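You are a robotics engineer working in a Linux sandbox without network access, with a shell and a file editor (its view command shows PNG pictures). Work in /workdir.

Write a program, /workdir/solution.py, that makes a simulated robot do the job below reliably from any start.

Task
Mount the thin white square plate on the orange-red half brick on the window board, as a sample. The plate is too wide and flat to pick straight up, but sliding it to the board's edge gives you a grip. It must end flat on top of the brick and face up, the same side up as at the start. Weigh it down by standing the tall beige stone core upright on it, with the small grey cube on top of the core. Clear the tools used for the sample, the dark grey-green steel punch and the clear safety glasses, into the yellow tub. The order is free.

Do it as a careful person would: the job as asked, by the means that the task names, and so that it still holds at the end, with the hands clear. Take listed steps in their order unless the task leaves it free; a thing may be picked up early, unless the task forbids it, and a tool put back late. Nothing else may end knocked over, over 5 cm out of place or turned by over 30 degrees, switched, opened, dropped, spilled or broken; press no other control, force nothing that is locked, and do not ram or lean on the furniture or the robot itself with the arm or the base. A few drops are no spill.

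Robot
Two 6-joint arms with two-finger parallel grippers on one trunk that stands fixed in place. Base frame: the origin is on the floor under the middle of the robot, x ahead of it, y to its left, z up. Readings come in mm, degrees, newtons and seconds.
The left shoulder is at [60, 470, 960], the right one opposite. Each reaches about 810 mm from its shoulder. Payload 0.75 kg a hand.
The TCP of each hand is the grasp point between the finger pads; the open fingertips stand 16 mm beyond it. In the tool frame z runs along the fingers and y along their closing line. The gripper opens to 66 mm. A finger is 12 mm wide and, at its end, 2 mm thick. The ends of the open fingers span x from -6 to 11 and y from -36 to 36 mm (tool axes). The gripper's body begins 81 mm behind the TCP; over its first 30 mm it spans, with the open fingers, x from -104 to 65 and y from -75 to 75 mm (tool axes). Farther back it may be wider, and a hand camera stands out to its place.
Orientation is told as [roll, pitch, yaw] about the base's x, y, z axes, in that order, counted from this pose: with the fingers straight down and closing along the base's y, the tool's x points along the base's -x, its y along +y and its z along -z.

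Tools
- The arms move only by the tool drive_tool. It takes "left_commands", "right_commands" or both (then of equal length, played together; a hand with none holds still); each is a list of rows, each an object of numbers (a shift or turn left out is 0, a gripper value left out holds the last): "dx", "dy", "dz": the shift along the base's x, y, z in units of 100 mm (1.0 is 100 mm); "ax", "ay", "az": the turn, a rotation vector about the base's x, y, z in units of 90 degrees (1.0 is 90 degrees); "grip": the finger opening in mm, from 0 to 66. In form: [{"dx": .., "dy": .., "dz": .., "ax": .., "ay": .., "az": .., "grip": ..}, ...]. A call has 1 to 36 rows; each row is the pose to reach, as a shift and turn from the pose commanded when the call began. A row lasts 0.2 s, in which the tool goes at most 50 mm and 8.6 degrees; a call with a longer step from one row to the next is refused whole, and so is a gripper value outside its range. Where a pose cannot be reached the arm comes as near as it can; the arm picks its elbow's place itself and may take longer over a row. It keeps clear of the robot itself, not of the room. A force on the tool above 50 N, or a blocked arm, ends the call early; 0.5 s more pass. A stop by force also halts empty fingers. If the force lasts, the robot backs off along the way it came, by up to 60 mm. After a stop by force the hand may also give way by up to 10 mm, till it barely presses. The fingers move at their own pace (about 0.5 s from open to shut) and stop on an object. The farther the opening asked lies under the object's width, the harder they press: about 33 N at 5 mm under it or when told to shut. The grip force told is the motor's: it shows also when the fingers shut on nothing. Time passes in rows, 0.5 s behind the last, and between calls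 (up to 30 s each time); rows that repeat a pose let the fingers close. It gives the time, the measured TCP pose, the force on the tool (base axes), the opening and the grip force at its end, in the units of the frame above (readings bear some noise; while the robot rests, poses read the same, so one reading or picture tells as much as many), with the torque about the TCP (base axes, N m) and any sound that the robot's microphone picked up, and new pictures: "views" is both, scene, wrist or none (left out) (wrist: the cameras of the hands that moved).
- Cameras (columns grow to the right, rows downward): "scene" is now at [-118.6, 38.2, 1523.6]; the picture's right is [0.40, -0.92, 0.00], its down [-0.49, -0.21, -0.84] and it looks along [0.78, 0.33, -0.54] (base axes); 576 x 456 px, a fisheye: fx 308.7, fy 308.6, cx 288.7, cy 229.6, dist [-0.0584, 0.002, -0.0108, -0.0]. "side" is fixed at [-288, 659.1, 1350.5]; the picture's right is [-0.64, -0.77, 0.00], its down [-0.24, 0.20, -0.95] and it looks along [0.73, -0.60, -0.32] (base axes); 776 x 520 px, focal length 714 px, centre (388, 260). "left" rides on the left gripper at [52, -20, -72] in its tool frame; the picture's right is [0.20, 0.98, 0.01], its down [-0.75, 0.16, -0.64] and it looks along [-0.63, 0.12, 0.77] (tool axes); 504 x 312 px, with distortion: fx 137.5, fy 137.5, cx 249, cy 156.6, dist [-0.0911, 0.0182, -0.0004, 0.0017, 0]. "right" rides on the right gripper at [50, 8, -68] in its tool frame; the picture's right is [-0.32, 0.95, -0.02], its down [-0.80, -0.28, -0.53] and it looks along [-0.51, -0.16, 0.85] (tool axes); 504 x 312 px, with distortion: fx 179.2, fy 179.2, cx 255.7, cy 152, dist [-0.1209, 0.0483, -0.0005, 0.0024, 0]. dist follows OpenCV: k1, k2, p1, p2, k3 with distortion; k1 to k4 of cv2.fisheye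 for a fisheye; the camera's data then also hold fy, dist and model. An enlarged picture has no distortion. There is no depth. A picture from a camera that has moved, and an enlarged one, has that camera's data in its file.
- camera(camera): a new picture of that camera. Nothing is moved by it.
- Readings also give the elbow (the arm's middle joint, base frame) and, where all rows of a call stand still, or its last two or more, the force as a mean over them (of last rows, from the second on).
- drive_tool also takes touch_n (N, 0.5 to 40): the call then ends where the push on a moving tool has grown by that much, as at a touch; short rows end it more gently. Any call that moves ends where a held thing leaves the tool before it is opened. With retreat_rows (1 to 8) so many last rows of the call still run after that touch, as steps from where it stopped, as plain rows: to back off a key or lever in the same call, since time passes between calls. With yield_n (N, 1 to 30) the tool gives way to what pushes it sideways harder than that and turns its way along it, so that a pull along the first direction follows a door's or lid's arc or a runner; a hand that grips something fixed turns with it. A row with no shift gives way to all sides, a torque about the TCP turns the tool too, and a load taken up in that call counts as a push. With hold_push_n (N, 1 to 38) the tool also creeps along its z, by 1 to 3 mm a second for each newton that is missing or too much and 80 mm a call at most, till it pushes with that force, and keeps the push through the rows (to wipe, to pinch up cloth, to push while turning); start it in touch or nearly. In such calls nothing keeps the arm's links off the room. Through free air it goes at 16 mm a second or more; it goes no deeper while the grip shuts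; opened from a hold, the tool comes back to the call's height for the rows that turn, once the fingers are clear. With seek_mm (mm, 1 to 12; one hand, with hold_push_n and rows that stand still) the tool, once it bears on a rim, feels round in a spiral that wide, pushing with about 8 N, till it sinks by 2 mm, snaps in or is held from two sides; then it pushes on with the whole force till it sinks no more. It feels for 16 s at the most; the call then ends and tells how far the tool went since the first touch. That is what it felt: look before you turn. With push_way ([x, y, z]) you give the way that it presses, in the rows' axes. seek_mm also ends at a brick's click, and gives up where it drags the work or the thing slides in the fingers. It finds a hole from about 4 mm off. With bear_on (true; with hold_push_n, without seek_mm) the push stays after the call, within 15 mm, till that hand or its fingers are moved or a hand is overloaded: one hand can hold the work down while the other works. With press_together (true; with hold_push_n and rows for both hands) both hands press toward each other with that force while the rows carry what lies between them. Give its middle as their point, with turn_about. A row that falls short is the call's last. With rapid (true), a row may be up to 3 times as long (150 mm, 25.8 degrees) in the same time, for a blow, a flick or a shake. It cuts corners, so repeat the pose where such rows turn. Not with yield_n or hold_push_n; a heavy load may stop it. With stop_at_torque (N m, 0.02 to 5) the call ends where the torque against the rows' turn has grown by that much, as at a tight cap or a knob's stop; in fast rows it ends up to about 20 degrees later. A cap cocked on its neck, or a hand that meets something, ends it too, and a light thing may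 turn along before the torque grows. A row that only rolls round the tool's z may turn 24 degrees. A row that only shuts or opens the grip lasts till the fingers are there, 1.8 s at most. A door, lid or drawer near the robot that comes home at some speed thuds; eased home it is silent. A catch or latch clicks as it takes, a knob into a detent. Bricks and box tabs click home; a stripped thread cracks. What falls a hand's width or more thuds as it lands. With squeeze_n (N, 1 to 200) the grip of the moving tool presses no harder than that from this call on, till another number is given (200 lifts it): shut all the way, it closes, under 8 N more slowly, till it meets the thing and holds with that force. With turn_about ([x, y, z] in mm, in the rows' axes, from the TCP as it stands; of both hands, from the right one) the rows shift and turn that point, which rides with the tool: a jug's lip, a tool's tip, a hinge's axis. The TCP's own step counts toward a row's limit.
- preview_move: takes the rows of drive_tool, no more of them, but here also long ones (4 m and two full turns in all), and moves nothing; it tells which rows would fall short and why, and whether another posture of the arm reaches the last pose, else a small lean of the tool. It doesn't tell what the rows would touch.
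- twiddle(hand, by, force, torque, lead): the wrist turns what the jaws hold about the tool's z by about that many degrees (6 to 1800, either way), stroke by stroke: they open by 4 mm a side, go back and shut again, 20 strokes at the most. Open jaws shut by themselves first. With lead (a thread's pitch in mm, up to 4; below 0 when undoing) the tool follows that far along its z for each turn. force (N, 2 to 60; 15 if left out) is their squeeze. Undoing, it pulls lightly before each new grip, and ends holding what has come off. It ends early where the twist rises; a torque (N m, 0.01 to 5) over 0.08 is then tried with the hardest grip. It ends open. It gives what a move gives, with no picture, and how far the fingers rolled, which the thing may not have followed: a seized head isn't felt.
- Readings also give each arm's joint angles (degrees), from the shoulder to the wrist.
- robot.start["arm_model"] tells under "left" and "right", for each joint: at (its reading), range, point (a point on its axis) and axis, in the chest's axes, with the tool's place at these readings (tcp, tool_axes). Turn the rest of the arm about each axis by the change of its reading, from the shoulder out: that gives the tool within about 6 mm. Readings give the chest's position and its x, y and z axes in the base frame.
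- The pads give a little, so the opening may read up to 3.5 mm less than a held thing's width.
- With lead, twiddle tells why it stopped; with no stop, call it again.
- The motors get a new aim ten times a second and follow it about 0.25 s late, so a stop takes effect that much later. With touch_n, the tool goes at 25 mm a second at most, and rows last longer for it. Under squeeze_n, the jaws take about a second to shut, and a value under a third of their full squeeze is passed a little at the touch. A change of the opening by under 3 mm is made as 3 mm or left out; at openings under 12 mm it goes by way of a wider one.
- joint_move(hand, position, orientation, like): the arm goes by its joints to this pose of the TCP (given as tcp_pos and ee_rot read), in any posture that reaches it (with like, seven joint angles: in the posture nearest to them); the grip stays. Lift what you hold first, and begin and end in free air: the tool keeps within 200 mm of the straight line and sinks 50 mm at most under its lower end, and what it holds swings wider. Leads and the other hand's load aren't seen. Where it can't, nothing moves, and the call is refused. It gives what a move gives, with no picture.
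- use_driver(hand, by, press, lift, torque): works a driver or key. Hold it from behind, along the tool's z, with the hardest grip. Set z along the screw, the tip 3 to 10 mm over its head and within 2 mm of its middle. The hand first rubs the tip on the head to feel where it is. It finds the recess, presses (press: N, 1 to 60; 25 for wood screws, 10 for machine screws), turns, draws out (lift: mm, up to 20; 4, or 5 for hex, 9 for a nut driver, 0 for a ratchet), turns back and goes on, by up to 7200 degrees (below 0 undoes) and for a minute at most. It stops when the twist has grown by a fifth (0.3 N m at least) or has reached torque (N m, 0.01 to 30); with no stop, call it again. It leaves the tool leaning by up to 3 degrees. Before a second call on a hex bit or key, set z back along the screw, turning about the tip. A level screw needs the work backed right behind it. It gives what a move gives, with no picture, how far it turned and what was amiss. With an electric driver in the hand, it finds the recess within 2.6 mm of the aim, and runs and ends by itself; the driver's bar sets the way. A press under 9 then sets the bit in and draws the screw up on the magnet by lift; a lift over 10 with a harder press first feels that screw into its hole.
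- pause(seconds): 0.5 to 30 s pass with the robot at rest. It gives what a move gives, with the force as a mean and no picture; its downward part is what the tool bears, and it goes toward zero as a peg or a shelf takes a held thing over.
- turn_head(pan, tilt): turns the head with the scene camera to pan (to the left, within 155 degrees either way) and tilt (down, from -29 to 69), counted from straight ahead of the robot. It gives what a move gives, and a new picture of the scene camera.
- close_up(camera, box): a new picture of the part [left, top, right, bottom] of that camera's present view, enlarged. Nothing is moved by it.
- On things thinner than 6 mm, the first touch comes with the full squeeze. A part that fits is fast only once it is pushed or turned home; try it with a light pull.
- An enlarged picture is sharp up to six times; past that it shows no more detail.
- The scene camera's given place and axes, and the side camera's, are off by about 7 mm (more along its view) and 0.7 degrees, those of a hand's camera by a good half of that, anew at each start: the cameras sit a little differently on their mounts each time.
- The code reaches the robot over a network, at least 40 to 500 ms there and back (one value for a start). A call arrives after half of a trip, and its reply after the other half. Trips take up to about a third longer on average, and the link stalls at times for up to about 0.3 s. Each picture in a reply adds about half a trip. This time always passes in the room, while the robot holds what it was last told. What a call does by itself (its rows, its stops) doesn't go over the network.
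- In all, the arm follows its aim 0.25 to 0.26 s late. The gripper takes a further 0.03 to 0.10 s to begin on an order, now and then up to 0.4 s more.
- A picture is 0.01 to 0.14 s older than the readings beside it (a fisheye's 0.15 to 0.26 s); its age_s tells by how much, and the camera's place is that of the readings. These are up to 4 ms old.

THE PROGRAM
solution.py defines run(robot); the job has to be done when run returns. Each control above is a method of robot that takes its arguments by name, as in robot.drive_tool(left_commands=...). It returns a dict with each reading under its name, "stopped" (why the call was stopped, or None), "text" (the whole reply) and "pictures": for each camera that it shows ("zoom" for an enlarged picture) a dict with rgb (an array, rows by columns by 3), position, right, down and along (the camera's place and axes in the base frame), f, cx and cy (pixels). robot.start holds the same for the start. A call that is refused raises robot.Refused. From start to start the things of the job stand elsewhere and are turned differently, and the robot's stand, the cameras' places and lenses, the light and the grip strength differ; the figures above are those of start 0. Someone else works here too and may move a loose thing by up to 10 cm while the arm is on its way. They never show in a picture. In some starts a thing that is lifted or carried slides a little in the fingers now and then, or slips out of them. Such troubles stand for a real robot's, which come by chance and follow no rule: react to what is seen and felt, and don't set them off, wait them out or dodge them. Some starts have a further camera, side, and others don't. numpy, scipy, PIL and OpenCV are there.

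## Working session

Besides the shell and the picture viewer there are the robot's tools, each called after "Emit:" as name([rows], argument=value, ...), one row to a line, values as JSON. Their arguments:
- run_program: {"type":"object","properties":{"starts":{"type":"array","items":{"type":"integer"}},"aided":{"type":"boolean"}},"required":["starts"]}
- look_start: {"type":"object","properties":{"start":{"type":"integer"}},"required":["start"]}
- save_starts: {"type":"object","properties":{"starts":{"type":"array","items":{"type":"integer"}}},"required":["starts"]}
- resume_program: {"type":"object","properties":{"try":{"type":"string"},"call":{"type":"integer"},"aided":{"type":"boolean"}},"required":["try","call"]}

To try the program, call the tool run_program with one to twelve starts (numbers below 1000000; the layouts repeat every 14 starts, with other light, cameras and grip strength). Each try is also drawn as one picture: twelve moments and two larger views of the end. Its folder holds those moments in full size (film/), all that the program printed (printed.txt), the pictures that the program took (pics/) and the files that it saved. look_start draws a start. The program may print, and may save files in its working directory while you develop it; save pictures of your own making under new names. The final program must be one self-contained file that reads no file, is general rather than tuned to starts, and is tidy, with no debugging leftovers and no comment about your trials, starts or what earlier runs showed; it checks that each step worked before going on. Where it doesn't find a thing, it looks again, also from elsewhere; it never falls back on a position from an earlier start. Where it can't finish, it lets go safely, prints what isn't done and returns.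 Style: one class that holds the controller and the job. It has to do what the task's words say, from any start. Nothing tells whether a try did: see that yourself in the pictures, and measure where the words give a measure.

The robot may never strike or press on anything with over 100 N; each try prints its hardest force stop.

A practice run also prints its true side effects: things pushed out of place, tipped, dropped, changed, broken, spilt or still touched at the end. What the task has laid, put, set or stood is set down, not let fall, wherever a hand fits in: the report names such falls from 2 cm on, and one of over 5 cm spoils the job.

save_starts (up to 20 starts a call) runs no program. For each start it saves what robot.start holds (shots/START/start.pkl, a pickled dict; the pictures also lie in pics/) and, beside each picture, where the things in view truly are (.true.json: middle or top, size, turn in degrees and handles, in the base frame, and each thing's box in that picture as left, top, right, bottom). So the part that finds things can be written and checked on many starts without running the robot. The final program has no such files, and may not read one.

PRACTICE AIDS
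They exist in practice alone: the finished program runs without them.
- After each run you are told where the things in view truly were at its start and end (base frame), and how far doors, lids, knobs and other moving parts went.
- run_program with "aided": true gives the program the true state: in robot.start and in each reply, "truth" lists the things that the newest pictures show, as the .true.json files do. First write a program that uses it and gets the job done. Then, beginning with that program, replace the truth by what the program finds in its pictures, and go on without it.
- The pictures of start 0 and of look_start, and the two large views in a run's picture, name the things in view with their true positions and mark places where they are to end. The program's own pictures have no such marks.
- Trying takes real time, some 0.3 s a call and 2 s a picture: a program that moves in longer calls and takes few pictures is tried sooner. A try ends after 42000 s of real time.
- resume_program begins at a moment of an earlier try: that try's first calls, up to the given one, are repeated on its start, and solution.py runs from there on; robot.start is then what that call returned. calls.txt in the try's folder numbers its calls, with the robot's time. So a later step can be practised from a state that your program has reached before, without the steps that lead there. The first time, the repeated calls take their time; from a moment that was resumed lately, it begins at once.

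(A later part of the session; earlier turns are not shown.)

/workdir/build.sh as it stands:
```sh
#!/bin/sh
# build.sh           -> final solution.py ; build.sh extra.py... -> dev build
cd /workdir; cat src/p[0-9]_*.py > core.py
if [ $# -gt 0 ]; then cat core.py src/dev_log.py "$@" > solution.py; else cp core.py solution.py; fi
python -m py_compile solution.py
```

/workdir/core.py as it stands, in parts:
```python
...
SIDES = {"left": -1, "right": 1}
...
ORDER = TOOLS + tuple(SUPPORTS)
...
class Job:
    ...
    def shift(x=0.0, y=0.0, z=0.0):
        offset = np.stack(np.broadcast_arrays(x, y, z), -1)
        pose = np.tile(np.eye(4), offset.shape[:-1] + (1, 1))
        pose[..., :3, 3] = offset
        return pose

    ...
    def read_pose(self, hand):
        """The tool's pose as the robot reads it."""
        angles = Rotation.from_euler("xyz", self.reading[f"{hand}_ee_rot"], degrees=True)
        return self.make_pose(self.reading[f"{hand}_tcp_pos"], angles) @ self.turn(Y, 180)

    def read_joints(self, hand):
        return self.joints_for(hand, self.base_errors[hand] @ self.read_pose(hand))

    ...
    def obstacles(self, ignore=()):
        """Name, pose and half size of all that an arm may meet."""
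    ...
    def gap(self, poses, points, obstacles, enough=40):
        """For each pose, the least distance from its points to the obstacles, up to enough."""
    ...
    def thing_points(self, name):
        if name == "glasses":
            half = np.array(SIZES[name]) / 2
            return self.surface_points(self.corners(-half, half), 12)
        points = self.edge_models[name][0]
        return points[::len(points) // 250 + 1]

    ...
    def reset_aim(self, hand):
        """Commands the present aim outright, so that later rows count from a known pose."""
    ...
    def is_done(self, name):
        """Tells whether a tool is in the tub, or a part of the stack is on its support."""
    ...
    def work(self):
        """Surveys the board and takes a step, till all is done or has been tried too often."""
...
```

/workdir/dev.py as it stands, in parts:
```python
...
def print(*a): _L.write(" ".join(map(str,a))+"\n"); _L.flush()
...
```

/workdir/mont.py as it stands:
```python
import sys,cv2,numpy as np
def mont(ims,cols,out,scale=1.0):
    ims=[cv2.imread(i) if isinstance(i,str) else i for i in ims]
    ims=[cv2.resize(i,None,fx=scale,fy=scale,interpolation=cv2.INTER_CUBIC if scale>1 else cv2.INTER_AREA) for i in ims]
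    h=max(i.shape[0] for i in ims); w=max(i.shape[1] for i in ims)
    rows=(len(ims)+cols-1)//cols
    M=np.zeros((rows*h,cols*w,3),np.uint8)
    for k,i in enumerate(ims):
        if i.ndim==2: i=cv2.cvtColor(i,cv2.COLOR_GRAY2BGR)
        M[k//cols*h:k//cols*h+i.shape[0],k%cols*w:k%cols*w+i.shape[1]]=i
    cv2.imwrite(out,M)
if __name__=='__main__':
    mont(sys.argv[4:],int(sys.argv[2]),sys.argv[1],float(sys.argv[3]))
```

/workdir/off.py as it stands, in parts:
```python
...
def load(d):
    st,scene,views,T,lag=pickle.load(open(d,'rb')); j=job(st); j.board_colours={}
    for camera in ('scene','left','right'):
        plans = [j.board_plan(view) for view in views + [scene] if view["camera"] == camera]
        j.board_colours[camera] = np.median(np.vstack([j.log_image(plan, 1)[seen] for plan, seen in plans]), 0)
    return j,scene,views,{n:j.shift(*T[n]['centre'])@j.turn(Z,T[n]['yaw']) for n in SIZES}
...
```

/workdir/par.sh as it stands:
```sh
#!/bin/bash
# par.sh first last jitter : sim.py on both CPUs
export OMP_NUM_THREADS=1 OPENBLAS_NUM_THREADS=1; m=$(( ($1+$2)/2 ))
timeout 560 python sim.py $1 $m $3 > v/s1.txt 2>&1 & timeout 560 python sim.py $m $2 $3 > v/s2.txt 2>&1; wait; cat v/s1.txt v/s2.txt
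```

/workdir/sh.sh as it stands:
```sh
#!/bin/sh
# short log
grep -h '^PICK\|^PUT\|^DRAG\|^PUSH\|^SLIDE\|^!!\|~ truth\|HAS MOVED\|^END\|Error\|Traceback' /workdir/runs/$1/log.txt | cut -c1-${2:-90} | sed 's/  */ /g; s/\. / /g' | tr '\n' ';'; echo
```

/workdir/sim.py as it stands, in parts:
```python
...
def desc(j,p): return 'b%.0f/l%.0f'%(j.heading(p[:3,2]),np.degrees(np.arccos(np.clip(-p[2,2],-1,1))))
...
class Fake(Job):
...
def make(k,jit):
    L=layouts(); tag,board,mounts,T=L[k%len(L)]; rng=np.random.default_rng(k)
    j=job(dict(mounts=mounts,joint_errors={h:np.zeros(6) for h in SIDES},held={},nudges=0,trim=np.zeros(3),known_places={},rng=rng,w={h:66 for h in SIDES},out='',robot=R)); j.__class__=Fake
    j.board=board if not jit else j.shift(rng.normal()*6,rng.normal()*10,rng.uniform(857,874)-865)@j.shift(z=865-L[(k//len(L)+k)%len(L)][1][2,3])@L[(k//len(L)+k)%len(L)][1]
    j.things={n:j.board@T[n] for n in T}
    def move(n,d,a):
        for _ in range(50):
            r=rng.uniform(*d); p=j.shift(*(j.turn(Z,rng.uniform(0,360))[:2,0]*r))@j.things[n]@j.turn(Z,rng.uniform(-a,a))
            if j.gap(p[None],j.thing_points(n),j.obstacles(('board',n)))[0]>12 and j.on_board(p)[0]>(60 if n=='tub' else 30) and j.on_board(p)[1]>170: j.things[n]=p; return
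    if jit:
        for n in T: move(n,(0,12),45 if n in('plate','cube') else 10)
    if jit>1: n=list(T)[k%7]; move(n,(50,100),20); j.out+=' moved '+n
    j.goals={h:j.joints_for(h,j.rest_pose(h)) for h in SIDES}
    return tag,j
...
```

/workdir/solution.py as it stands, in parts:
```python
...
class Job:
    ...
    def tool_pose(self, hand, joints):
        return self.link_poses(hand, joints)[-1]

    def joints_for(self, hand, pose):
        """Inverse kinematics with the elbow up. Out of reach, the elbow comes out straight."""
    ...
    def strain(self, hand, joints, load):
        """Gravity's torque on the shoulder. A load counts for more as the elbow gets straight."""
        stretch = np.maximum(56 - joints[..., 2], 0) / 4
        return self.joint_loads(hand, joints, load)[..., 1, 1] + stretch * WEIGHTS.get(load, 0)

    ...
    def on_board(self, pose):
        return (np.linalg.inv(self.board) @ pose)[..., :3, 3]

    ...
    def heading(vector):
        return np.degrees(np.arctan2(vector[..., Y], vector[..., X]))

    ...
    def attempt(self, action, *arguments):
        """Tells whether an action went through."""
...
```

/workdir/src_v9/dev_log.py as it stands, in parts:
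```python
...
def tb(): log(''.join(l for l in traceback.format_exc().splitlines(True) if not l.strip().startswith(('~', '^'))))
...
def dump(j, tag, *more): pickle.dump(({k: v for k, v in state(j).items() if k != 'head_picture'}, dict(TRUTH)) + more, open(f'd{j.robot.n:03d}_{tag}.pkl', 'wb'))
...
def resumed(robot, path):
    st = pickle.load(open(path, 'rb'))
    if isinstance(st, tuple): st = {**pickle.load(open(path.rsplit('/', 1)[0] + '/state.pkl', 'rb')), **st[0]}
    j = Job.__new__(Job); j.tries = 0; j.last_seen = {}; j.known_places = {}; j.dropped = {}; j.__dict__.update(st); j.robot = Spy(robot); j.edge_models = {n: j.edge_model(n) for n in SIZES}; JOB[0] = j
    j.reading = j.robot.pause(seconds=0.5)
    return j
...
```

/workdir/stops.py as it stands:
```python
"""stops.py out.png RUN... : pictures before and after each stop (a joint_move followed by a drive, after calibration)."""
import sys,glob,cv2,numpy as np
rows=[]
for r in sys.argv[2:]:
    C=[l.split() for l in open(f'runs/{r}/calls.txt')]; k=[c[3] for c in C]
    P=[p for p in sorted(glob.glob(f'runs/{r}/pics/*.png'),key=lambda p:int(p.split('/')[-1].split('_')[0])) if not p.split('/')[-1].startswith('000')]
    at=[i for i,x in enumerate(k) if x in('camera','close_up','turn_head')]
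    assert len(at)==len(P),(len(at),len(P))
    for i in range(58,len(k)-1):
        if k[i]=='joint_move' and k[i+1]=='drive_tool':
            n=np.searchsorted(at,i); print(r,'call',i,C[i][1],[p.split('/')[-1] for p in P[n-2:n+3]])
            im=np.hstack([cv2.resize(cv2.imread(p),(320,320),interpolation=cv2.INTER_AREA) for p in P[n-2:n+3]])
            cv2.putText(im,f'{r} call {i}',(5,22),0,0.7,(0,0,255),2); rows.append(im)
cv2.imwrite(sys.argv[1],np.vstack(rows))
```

```bash
cd /workdir && for r in 70200 70203 70204 70208; do echo == $r; grep -h '^PICK\|^BANK\|^SLIDE\|^!!\|~ truth\|HAS MOVED\|^END\|Error\|Traceback\|fingers 0' runs/035_start$r/log.txt | cut -c1-80 | sed 's/  */ /g; s/\. / /g; s/~ truth [0-9]*//; s/ tilt None//; s/[0-9]* fingers 0 -> /w/; s/ force.*//; s/moved //' | tr '\n' ';' | sed 's/SLIDE/\nSLIDE/g' | cut -c1-420; echo; done
```

```text
== 70200
BANK 0 ASKEW -0;PICK punch left b108 l10;  punch [-2 -1 3.] tilt 16; w21.1;  tub [-1 2 0.] tilt 0;  tub [-1 3 0.] tilt 0; w0.0;BANK 0 ASKEW -0;PICK glasses left b96 l30; w36.3; w0.0;  plate [-99 5 0.] tilt 0;BANK 79 ASKEW 38;PICK plate right b38 l79;  plate [ 3 2 10.] tilt 9; w8.4; w0.0;  plate [ 5 -1 0.] tilt 0;  plate [7 1 0.] tilt 0;  plate [5 0 0.] tilt 0;  plate [7 0 0.] tilt 0;BANK 0 ASKEW 22;PICK core right b2

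== 70203

SLIDE glasses [ 16.3 -88.5];BANK 20 ASKEW 10;PICK glasses left b33 l25; w45.1;  glasses [-2 0 1.] tilt 5;  glasses [ 14 -87 0.] tilt 4;
SLIDE punch [10.6 15.2];BANK -10 ASKEW 20;PICK punch left b20 l10;  punch [-2 -2 0.] tilt 0; w27.5;  punch [2 0 5.] tilt 4;  punch [11 16 -3.] tilt 4;  punch [-1 0 -2.] tilt 0;
SLIDE punch [-64.4 65.7];BANK 20 ASKEW 10;PICK punch left b-20 l25;  punch [ 0 -2 1.] tilt 6; w22.7;  punch [-3 2 3.] tilt 7;  punch [-63 65 0.] tilt 7;  punch [-2 0 -4.] tilt 0;
SLIDE cube [-55.8 -6.1];BANK 10 ASKEW 20;PICK cube left b-1 l31; w46.4;  cube [-56 -6 3.] tilt 1;  cube [ 0 1 -3.] tilt 0;
SLIDE cube [ 1 16.7];BANK 0 ASKEW 30;PICK cube left b25 l15; w53.1;  cube [ 3 15 6.] tilt 1;  cube [-1 1 -6.] tilt 0;
SLIDE cube [-20.8 -0.2];BANK -20 ASKEW 10;PICK cube left b56 l25; w47.7;  cube [-22 -3 6.] tilt 1;  cube [-1 0 -6.] tilt 0;
SLIDE cube [ 21.3 -15.1];BANK -20 ASKEW -20;PICK cube left b34 l36;  cube [-1 2 0.] tilt 0; w49.9;  cube [ 21 -13 1.] tilt 2;
SLIDE cube [ 3.1 14.7];BANK 10 ASKEW -30;PICK cube left b14 l18; w55.7;  cube [ 3 13 5.] tilt 0;  cube [ 2 -1 -5.] tilt 0;

== 70204

SLIDE glasses [ 26.8 -147.4];BANK 20 ASKEW 10;PICK glasses left b55 l25;  glasses [-9 0 4.] tilt 14; w37.6;  glasses [-2 1 0.] tilt 14;  glasses [ 28 -150 2.] tilt 13;  glasses [ 2 -1 -6.] tilt 0;
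SLIDE punch [22.2 41 ];BANK 10 ASKEW 20;PICK punch left b99 l18;  punch [-5 -1 2.] tilt 20; w20.4;  punch [0 1 3.] tilt 20;  punch [19 40 -3.] tilt 21;  punch [-2 -3 -2.] tilt 0;
SLIDE punch [ 5.6 -0.6];BANK 20 ASKEW 10;PICK punch left b90 l25;  punch [3 2 1.] tilt 10; w20.4;  punch [-3 0 1.] tilt 10;  punch [ 5 -1 2.] tilt 10;  punch [-1 -2 -4.] tilt 0;
SLIDE cube [-69.9 4.8];BANK 10 ASKEW -10;PICK cube left b-2 l46;  cube [ 0 -1 2.] tilt 6; w40.4;  cube [-70 6 0.] tilt 7;  cube [-1 -3 -2.] tilt 0;
SLIDE cube [-16.4 45.4];BANK 0 ASKEW -30;PICK cube left b49 l15;  cube [-4 -7 0.] tilt 0; w39.6;  cube [-16 44 0.] tilt 0;
SLIDE cube [2.1 4.3];BANK -20 ASKEW -10;PICK cube left b69 l36;  cube [2 0 5.] tilt 18; w39.6;  cube [2 4 0.] tilt 18;  cube [ 2 -3 -5.] tilt 0;
SLIDE cube [-0.4 4.5];BANK 20 ASKEW 20;PICK cube left b19 l25;  cube [2 0 3.] tilt 12; w41.2;  cube [0 3 1.] tilt 12;  cube [ 1 1 -5.] tilt 0;
SLIDE cube [-3.1 1.9];BANK 10 ASKEW -30;PICK cube left b-9 l18;  cube [9 7 0.] tilt 0; w41.8;  cube [-3 1 0.] tilt 1;

== 70208

SLIDE glasses [ -7.3 -51.8];BANK 20 ASKEW 10;PICK glasses left b17 l20;  punch [10 66 0.] tilt 0; w44.2;  glasses [ -7 -51 1.] tilt 0;
SLIDE punch [ 3 -19.2];BANK 10 ASKEW 20;PICK punch left b30 l10;  punch [-8 0 0.] tilt 2; w25.2;  punch [-11 1 1.] tilt 5;  punch [ 1 -20 0.] tilt 7;
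SLIDE punch [-10.4 -31.1];BANK 20 ASKEW 10;PICK punch left b-5 l25;  punch [ 1 -2 0.] tilt 7; w21.8;  punch [-4 5 2.] tilt 8;  punch [-12 -30 -1.] tilt 8;
SLIDE cube [-6.8 4.2];BANK -10 ASKEW -20;PICK cube left b25 l31;  cube [2 3 0.] tilt 0; w45.9;  cube [2 1 1.] tilt 2;  cube [-5 5 5.] tilt 2;  cube [ 4 3 -6.] tilt 0;
SLIDE cube [-11.5 -27.5];BANK 0 ASKEW -30;PICK cube left b27 l30; w53.7;  cube [-13 -27 0.] tilt 0;
SLIDE cube [ 2.5 23.1];BANK -20 ASKEW -10;PICK cube left b14 l36; w46.2;  cube [ 2 26 0.] tilt 0;
SLIDE cube [-0 -5.];BANK 20 ASKEW 20;PICK cube left b43 l36;  cube [-4 -1 0.] tilt 0; w50.7;  cube [-1 -9 1.] tilt 0;  cube [ 0 -2 -1.] tilt 0;
SLIDE cube [ 5.2 -13.8];BANK 10 ASKEW -30;PICK cube left b12 l31;  cube [1 2 0.] tilt 0; w55.4;  cube [ 1 -16 0.] tilt 0;  cube [-2 1 0.] tilt 0;
```

```bash
cd /workdir
sed -n '/ADVANCE cube/,$p' runs/035_start70200/log.txt | grep -v '^   [0-9]* t' | cut -c1-170 | head -30
cat > t49.py <<'E'
from off import *
st=pickle.load(open('v/s70200.pkl','rb')); a=pickle.load(open('v/st70104.pkl','rb'))
print(set(st)-set(a),set(a)-set(st))
pickle.dump({k:v for k,v in st.items() if k not in('w','poses')},open('v/st70200.pkl','wb'))
E
python t49.py
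cat > x7.py <<'E'
def run(robot):
    try:
        j=resumed(robot,'/workdir/v/st70200.pkl')
        j.goals={x:j.read_joints(x) for x in SIDES}
        for h in SIDES: j.aims[h]=j.read_pose(h); j.reset_aim(h)
        j.work(); print([n for n in ORDER if not j.is_done(n)])
    except Exception: tb(); raise
E
./build.sh x7.py; sed -n 338,346p runs/033_start70200/calls.txt | cut -c1-80
```

```text
ADVANCE cube cpu244
BANK 0 ASKEW 16
PICK cube left b16 l55
   299 fingers 62 -> 62.0 force 0.0
 look cub[210 519  20]e[-1 -3 -1] s:0.35 l:0.57
    -> cub[210 519  20]e[-1 -3 -1]
 last cube s:0.35 l:0.50
  ~ truth 312 cube moved [-1.  2.  0.] tilt 0
   312 fingers 0 -> 40.0 force 24.6
PUT cube core
 refit cub[ 41 214 265]e[ 2 -8  0] moved [ 1.5 -0.  -2.1] [ 0.   3.5 -0. ] s:0.35 l:0.50 tilt 1
 look cor[ 42 212 144]e[-2  0  0] s:0.52 l:0.35
    -> cor[ 42 212 144]e[-2  0  0]
 FEEL b-60 l58 [ 43.7 208.6 242.1]
  felt at [-1.2 -0.1  2.3]
 last core s:0.50 l:0.36
   327 fingers 62 -> 62.0 force 0.0
SURVEY 333 cpu273 tub[160 658  65]e[ 0 -4 -1]0.58 bri[ 46 209  31]e[-1 -1 -1]0.41 pla[ 48 209  66]e[ 0 -1  0]0.46 cor[ 42 212 144]e[-2  0  0]0.51 cub[ 38 220 236]e[-1 -1 
{'poses', 'w'} set()
338 835.6 s drive_tool
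339 836.5 s joint_move
340 836.7 s close_up
341 837.0 s close_up
342 837.2 s close_up
343 849.6 s close_up
344 849.9 s close_up
345 850.2 s close_up
346 862.7 s close_up
```

Emit:
resume_program(try="033_start70200", call=351)

```text
start 70200: the program ran to its end; ended at 1018 s after 68 calls; force stops 0; side effects: none; picture: runs/036_start70200/film.png
truly, at the start (base frame, mm): safety glasses middle [393.0, 236.0, 892.0], turned 96.0 degrees; rinsing tub middle [518.0, 343.0, 938.0], turned -98.0 degrees; masonry punch middle [466.0, 181.0, 883.0], turned -71.0 degrees; blank face plate middle [457.0, 22.0, 877.0], turned 90.0 degrees; half brick middle [387.0, -102.0, 904.0], turned -87.0 degrees; stone core middle [505.0, -76.0, 945.0], turned 25.0 degrees; cement mortar cube middle [561.0, 205.0, 893.0], turned -90.0 degrees; long batten middle [272.0, -1017.0, 985.0], turned -92.0 degrees; yellow card middle [402.0, 485.0, 874.0], its own corners [[378.0, 513.0, 873.0], [376.0, 458.0, 873.0], [426.0, 457.0, 873.0], [428.0, 512.0, 873.0]], 100% lying open
truly, at the end (base frame, mm): safety glasses middle [476.0, 302.0, 943.0], turned 112.0 degrees; rinsing tub middle [507.0, 315.0, 938.0], turned -99.0 degrees; masonry punch middle [511.0, 311.0, 946.0], turned -61.0 degrees; blank face plate middle [388.0, -101.0, 939.0], turned 64.0 degrees; half brick middle [387.0, -102.0, 904.0], turned -87.0 degrees; stone core middle [385.0, -101.0, 1016.0], turned -24.0 degrees; cement mortar cube middle [383.0, -96.0, 1109.0], turned -153.0 degrees; yellow card middle [402.0, 485.0, 874.0], its own corners [[378.0, 513.0, 873.0], [376.0, 458.0, 873.0], [426.0, 457.0, 873.0], [428.0, 512.0, 873.0]], 100% lying open; laser level power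 button middle [427.0, 636.0, 915.0], slid to -0.0 (shut 0.0, open 3.0); laser level middle [492.0, 617.0, 993.0], turned -106.0 degrees
truly, parts that move: laser level head turns from 0 (shut) to 360 (open) degrees: 0 at the start, 0 to 0 on the way, 0 at the end; laser level power button slides from 0 (shut) to 3 (open) mm: -0 at the start, -0 to -0 on the way, -0 at the end; front window left casement turns from 0 (shut) to 75 (open) degrees: 0 at the start, 0 to 0 on the way, 0 at the end; front window right casement turns from 0 (shut) to 75 (open) degrees: 0 at the start, 0 to 0 on the way, 0 at the end
[]
```

```bash
cd /workdir; ./sh.sh 036_start70200; ./build.sh && cmp core.py solution.py && awk 'length>100' solution.py | head; python - <<'E'
import cv2,glob,numpy as np
# last scene close-ups (end state) of the 033 tries and the resumed one
ims=[]
for r in sorted(glob.glob('runs/033_start*'))+['runs/036_start70200']:
    f=sorted(glob.glob(r+'/film/*.png'))[-1]; im=cv2.imread(f); 
    c=cv2.resize(im[95:255,150:420],None,fx=1.6,fy=1.6,interpolation=cv2.INTER_CUBIC); cv2.putText(c,r[5:8]+' '+r[-5:],(4,16),0,0.55,(0,0,255),2); ims.append(c)
while len(ims)%4: ims.append(ims[0]*0)
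cv2.imwrite('v/ends.png',np.vstack([np.hstack(ims[i:i+4]) for i in range(0,len(ims),4)]))
E
python stops.py v/out.png 033_start70198 033_start70205
```

```text
SLIDE cube [-88 -58.];PICK cube left b51 l46;PICK cube left b-8 l50;PUT cube core;
033_start70198 call 124 292.5 ['148_zoom.png', '149_left.png', '158_zoom.png', '159_zoom.png', '160_zoom.png']
033_start70205 call 342 757.3 ['383_zoom.png', '384_left.png', '392_zoom.png', '393_zoom.png', '394_zoom.png']
```

View /workdir/v/ends.png

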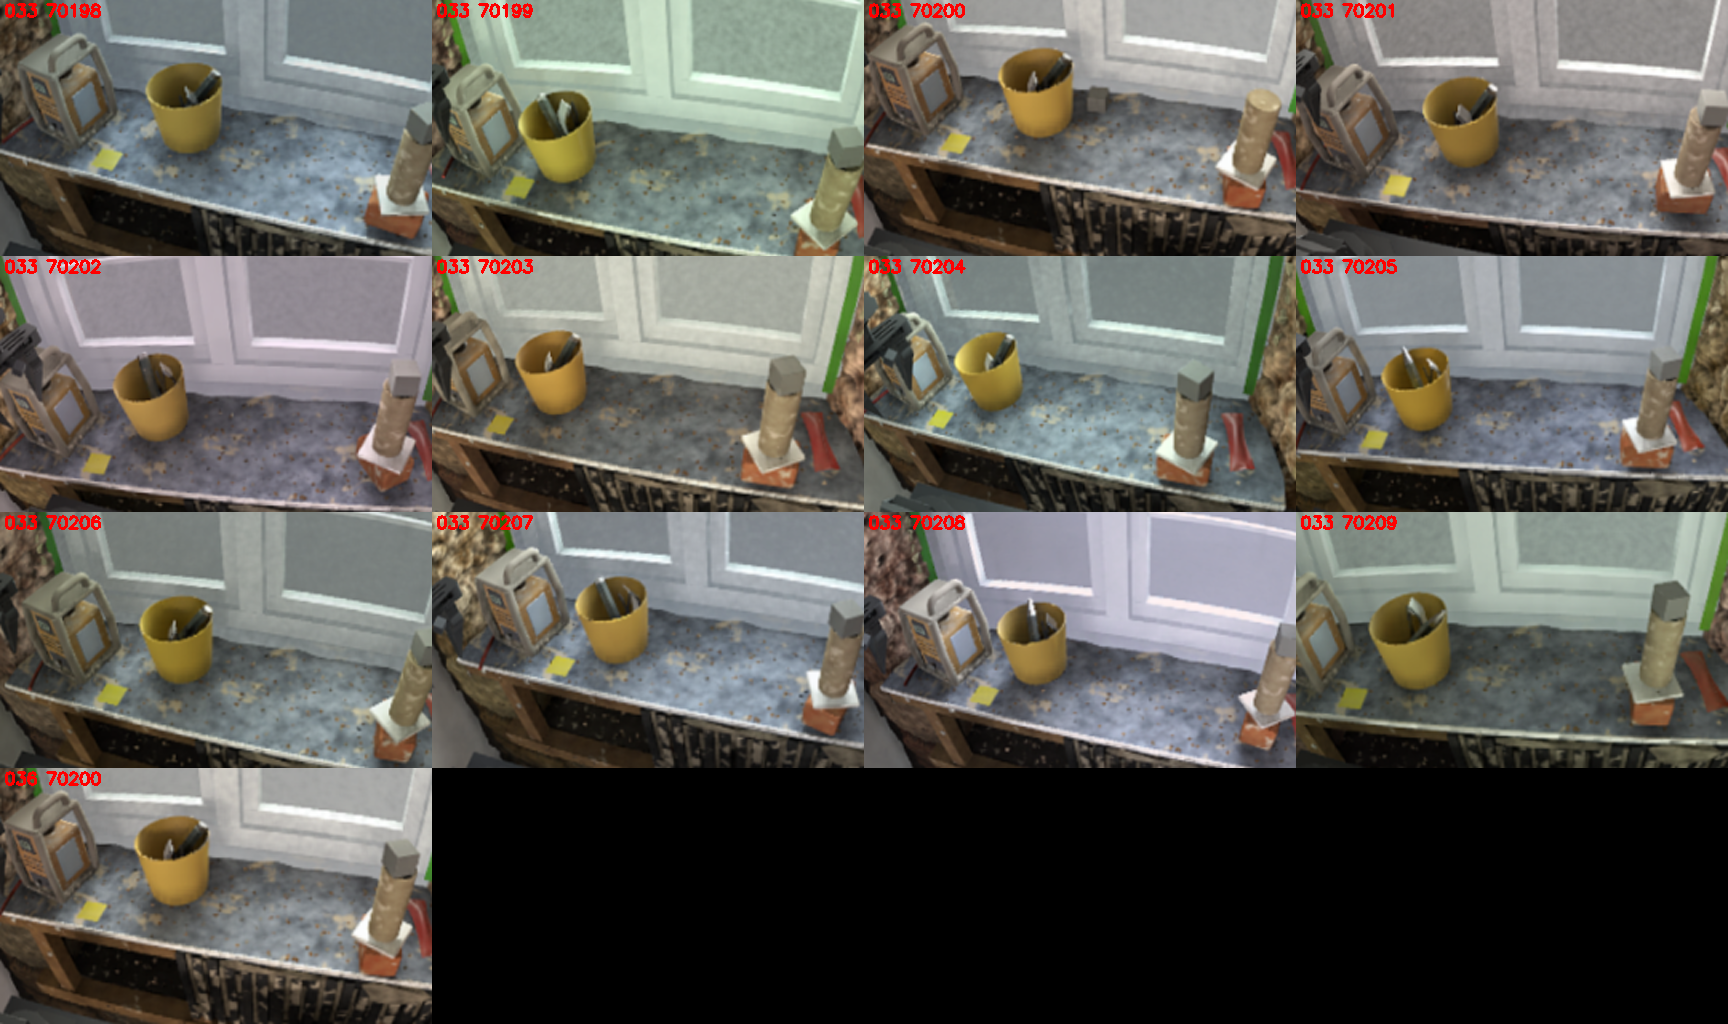

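View /workdir/v/out.png

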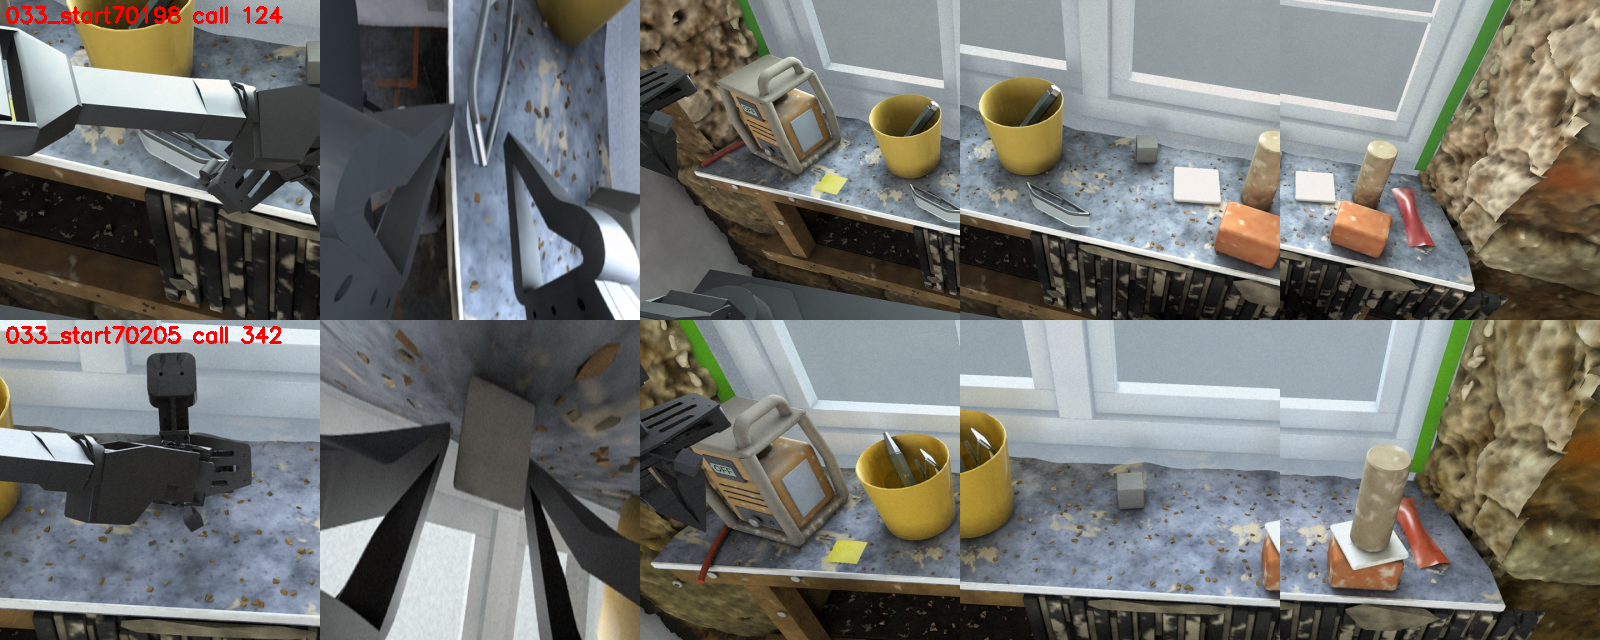

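```bash
cd /workdir && ./par.sh 200 228 2 | cut -c1-34 | tr '\n' ';'; grep -h 'SLIDE\|FAIL' v/s1.txt v/s2.txt | cut -c1-330
```

```text
200 L15 OK 11s  moved punch | pun ;201 L16 OK 42s  moved glasses | pu;202 L18 OK 71s  moved cube | pun l;203 L19 OK 58s  moved tub | pun l ;204 L21 FAIL 41s  moved brick | pu;205 L25 OK 61s  moved plate | pun ;206 L20 OK 44s  moved core | pun l;207 L22 OK 81s  moved punch | pun ;208 L26 OK 44s  moved glasses | pu;209 L3 OK 56s  moved cube | SLIDE ;210 L14 OK 32s  moved tub | pun l ;214 L19 OK 67s  moved punch | pun ;215 L21 OK 52s  moved glasses | pu;216 L25 OK 55s  moved cube | SLIDE;217 L20 OK 66s  moved tub | pun l ;218 L22 OK 60s  moved brick | pun ;219 L26 OK 72s  moved plate | pun ;220 L3 OK 37s  moved core | pun l ;221 L14 OK 32s  moved punch | pun ;222 L15 OK 52s  moved glasses | SL;223 L16 OK 58s  moved cube | pun l;204 L21 FAIL 41s  moved brick | pun l b-92/l5 f-glasses1 e57 G10.3 >b-92/l5 f-punch2 e57 G8.4 RELAY !!the left arm can't go straight there !!the punch can't be set down as it is held !!the punch can't be set down as it is held RELAY !!the left arm has no clear way RELAY !!the left arm has no clear way !!the left arm can't go str
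209 L3 OK 56s  moved cube | SLIDE | pun l b86/l30  e108 G6.5 >b86/l30 f-punch2 e109 G5.4 to [125. 520.] | pun l b-94/l15  e114 G6.4 >b-94/l15 f-punch2 e114 G5.1 z80 s48 r4 >b50/l30 rail-tub8 e127 G4.1 | gla l b90/l30  e78 G7.3 z95 s-85 r2 >b50/l64 f-tub8 e125 G3.7 | drag >b165/l0  e69 G7.8 [-52  -4] | pla l b-20/l64  e116 G6.2 >
216 L25 OK 55s  moved cube | SLIDE | pun l b76/l0  e69 G9.6 >b76/l0 f-punch1 e69 G7.8 to [ 85. 421.] | pun l b-104/l30 f-glasses6 e89 G8.7 >b-104/l30 f-punch2 e89 G7.0 z78 s54 r10 >b40/l23  e101 G7.0 | gla l b84/l30  e81 G7.3 z89 s90 r4 >b40/l60 f-tub5 e107 G5.5 | drag >b-30/l36  e64 G8.6 [-160   77] | pla l b-27/l70  e133 G5.5 
222 L15 OK 52s  moved glasses | SLIDE | pun l b-97/l0  e96 G7.7 >b-97/l0 f-punch2 e97 G6.2 to [103. 522.] | pun l b83/l30  e84 G8.3 >b83/l30 f-punch2 e84 G6.9 z78 s54 r10 >b-50/l25  e114 G5.6 | gla l b81/l35  e92 G6.5 z89 s-90 r3 >b40/l53  e119 G4.0 | drag >b-120/l0  e84 G6.9 [-13   7] | pla l b-22/l64  e130 G5.3 >b-12/l90  e86 
```

```bash
cd /workdir; grep '^204' v/s1.txt; cat > t50.py <<'E'
from sim import *
tag,j=make(204,2)
print({n:(j.on_board(p).round(), round(j.heading(p[:,0])-j.heading(j.board[:,0]))) for n,p in j.things.items()}, j.board[:3,3])
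_f=Fake.follow
def follow(s,h,path,pace):
    _f(s,h,path,pace); print('  go',h,s.on_board(s.tool_pose(h,path[-1])).round(),desc(s,s.tool_pose(h,path[-1])),path[-1].round(),'G%.2f'%s.strain(h,path[-1],s.load(h)))
Fake.follow=follow
_b=Fake.best_place
def bp(s,h,n,ih,t,near,least=1):
    r=_b(s,h,n,ih,t,near,least)
    if least<0: print(' place',t,'%.1f'%r[0],None if r[1] is None else (s.on_board(r[1]).round(),desc(s,r[1]),s.joints_for(h,r[1]).round()))
    return r
Fake.best_place=bp
j.attempt(j.advance,'punch')
E
python t50.py
```

```text
204 L21 FAIL 41s  moved brick | pun l b-92/l5 f-glasses1 e57 G10.3 >b-92/l5 f-punch2 e57 G8.4 RELAY !!the left arm can't go straight there !!the punch can't be set down as it is held !!the punch can't be set down as it is held RELAY !!the left arm has no clear way RELAY !!the left arm has no clear way !!the left arm can't go straight there | pun l b-102/l25  e59 G10.4 >b-102/l25 f-punch2 e59 G8.5 RELAY z10 s0 r16 >b-102/l26  e52 G11.1 | pun l b-102/l30  e55 G10.8 >b-102/l30 f-punch2 e56 G8.6 RELAY z10 s-0 r16 >b-102/l31  e55 G10.8 | pun l b-102/l35  e58 G10.6 >b-102/l35 f-punch2 e58 G8.6 RELAY z10 s-0 r26 >b-112/l34  e48 G11.5 | gla l b74/l15  e65 G8.0 RELAY z19 s0 r35 >b78/l14  e70 G7.9 | pun l b-112/l25  e
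{'tub': (array([164., 683.,  65.]), -98), 'brick': (array([ 71., 273.,  31.]), 3), 'plate': (array([182., 343.,   4.]), 76), 'core': (array([179., 240.,  72.]), 110), 'punch': (array([110., 495.,  10.]), -90), 'glasses': (array([ 42., 464.,  19.]), 76), 'cube': (array([219., 484.,  20.]), -176)} [ 361.4 -366.3  867.5]
  go left [110. 492.  79.] b-92/l5 [ 38.  41.  50.   4.  86. 126.] G8.26
  go left [112. 492.  67.] b-92/l5 [ 38.  41.  51.   4.  85. 125.] G8.30
  go left [112. 490.  53.] b-92/l5 [ 38.  42.  53.   4.  82. 125.] G8.32
  go left [112. 487.  17.] b-92/l5 [ 38.  44.  57.   4.  77. 125.] G8.39
  go left [112. 487.  59.] b-92/l5 [ 38.  42.  51.   4.  84. 126.] G10.70
 place board 25.8 (array([129., 472.,  17.]), 'b-102/l5', array([ 38.,  51.,  42.,   5.,  84., 116.]))
  go left [116. 484.  86.] b-94/l5 [ 38.  44.  42.   4.  91. 124.] G11.62
  go left [129. 472.  47.] b-102/l5 [ 38.  51.  37.   4.  90. 116.] G12.50
 place board 24.4 (array([129., 472.,  17.]), 'b-102/l5', array([ 38.,  51.,  42.,   5.,  84., 116.]))
Setback: the left arm can't go straight there
```

```bash
cd /workdir && cat long.sh && python - <<'E'
s=open('sim.py').read()
s=s.replace("""    if jit:
        for n in T: move""","""    if jit>2:
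        while True:
            j.things={n:j.board@j.shift(*rng.normal(size=2)*8)@L[rng.integers(len(L))][3][n] for n in T}
            if all(j.gap(p[None],j.thing_points(n),j.obstacles(('board','window',n)))[0]>14 and j.gap(p[None],j.thing_points(n),j.obstacles(('board',n)))[0]>1 and j.on_board(p)[0]>14 for n,p in j.things.items()): break
    elif jit:
        for n in T: move""")
s=s.replace("if jit>1: n=list","if jit==2 or jit==3 and k%2: n=list")
open('sim.py','w').write(s)
E
mkdir -p bg && cp core.py sim.py off.py mont.py layouts.pkl bg/ && cd bg && export OMP_NUM_THREADS=1 OPENBLAS_NUM_THREADS=1 && (nohup nice python sim.py 300 370 3 > ../v/l1.txt 2>&1 &) && (nohup nice python sim.py 370 440 3 > ../v/l2.txt 2>&1 &) ; sleep 100; cat ../v/l1.txt ../v/l2.txt | cut -c1-60; cd ..; cp solution.py solution_037.py
```

```text
#!/bin/bash
export OMP_NUM_THREADS=1 OPENBLAS_NUM_THREADS=1; m=$(( ($1+$2)/2 ))
python sim.py $1 $m $3 > v/l1.txt 2>&1 & python sim.py $m $2 $3 > v/l2.txt 2>&1; wait
300 L16 OK 61s  | pun l b120/l30  e74 G8.8 >b120/l30 f-punch
301 L18 OK 28s  moved tub | pun l b108/l30  e87 G8.1 >b108/l
370 L25 OK 50s  | pun l b87/l15 f-glasses1 e61 G9.9 >b87/l15
```

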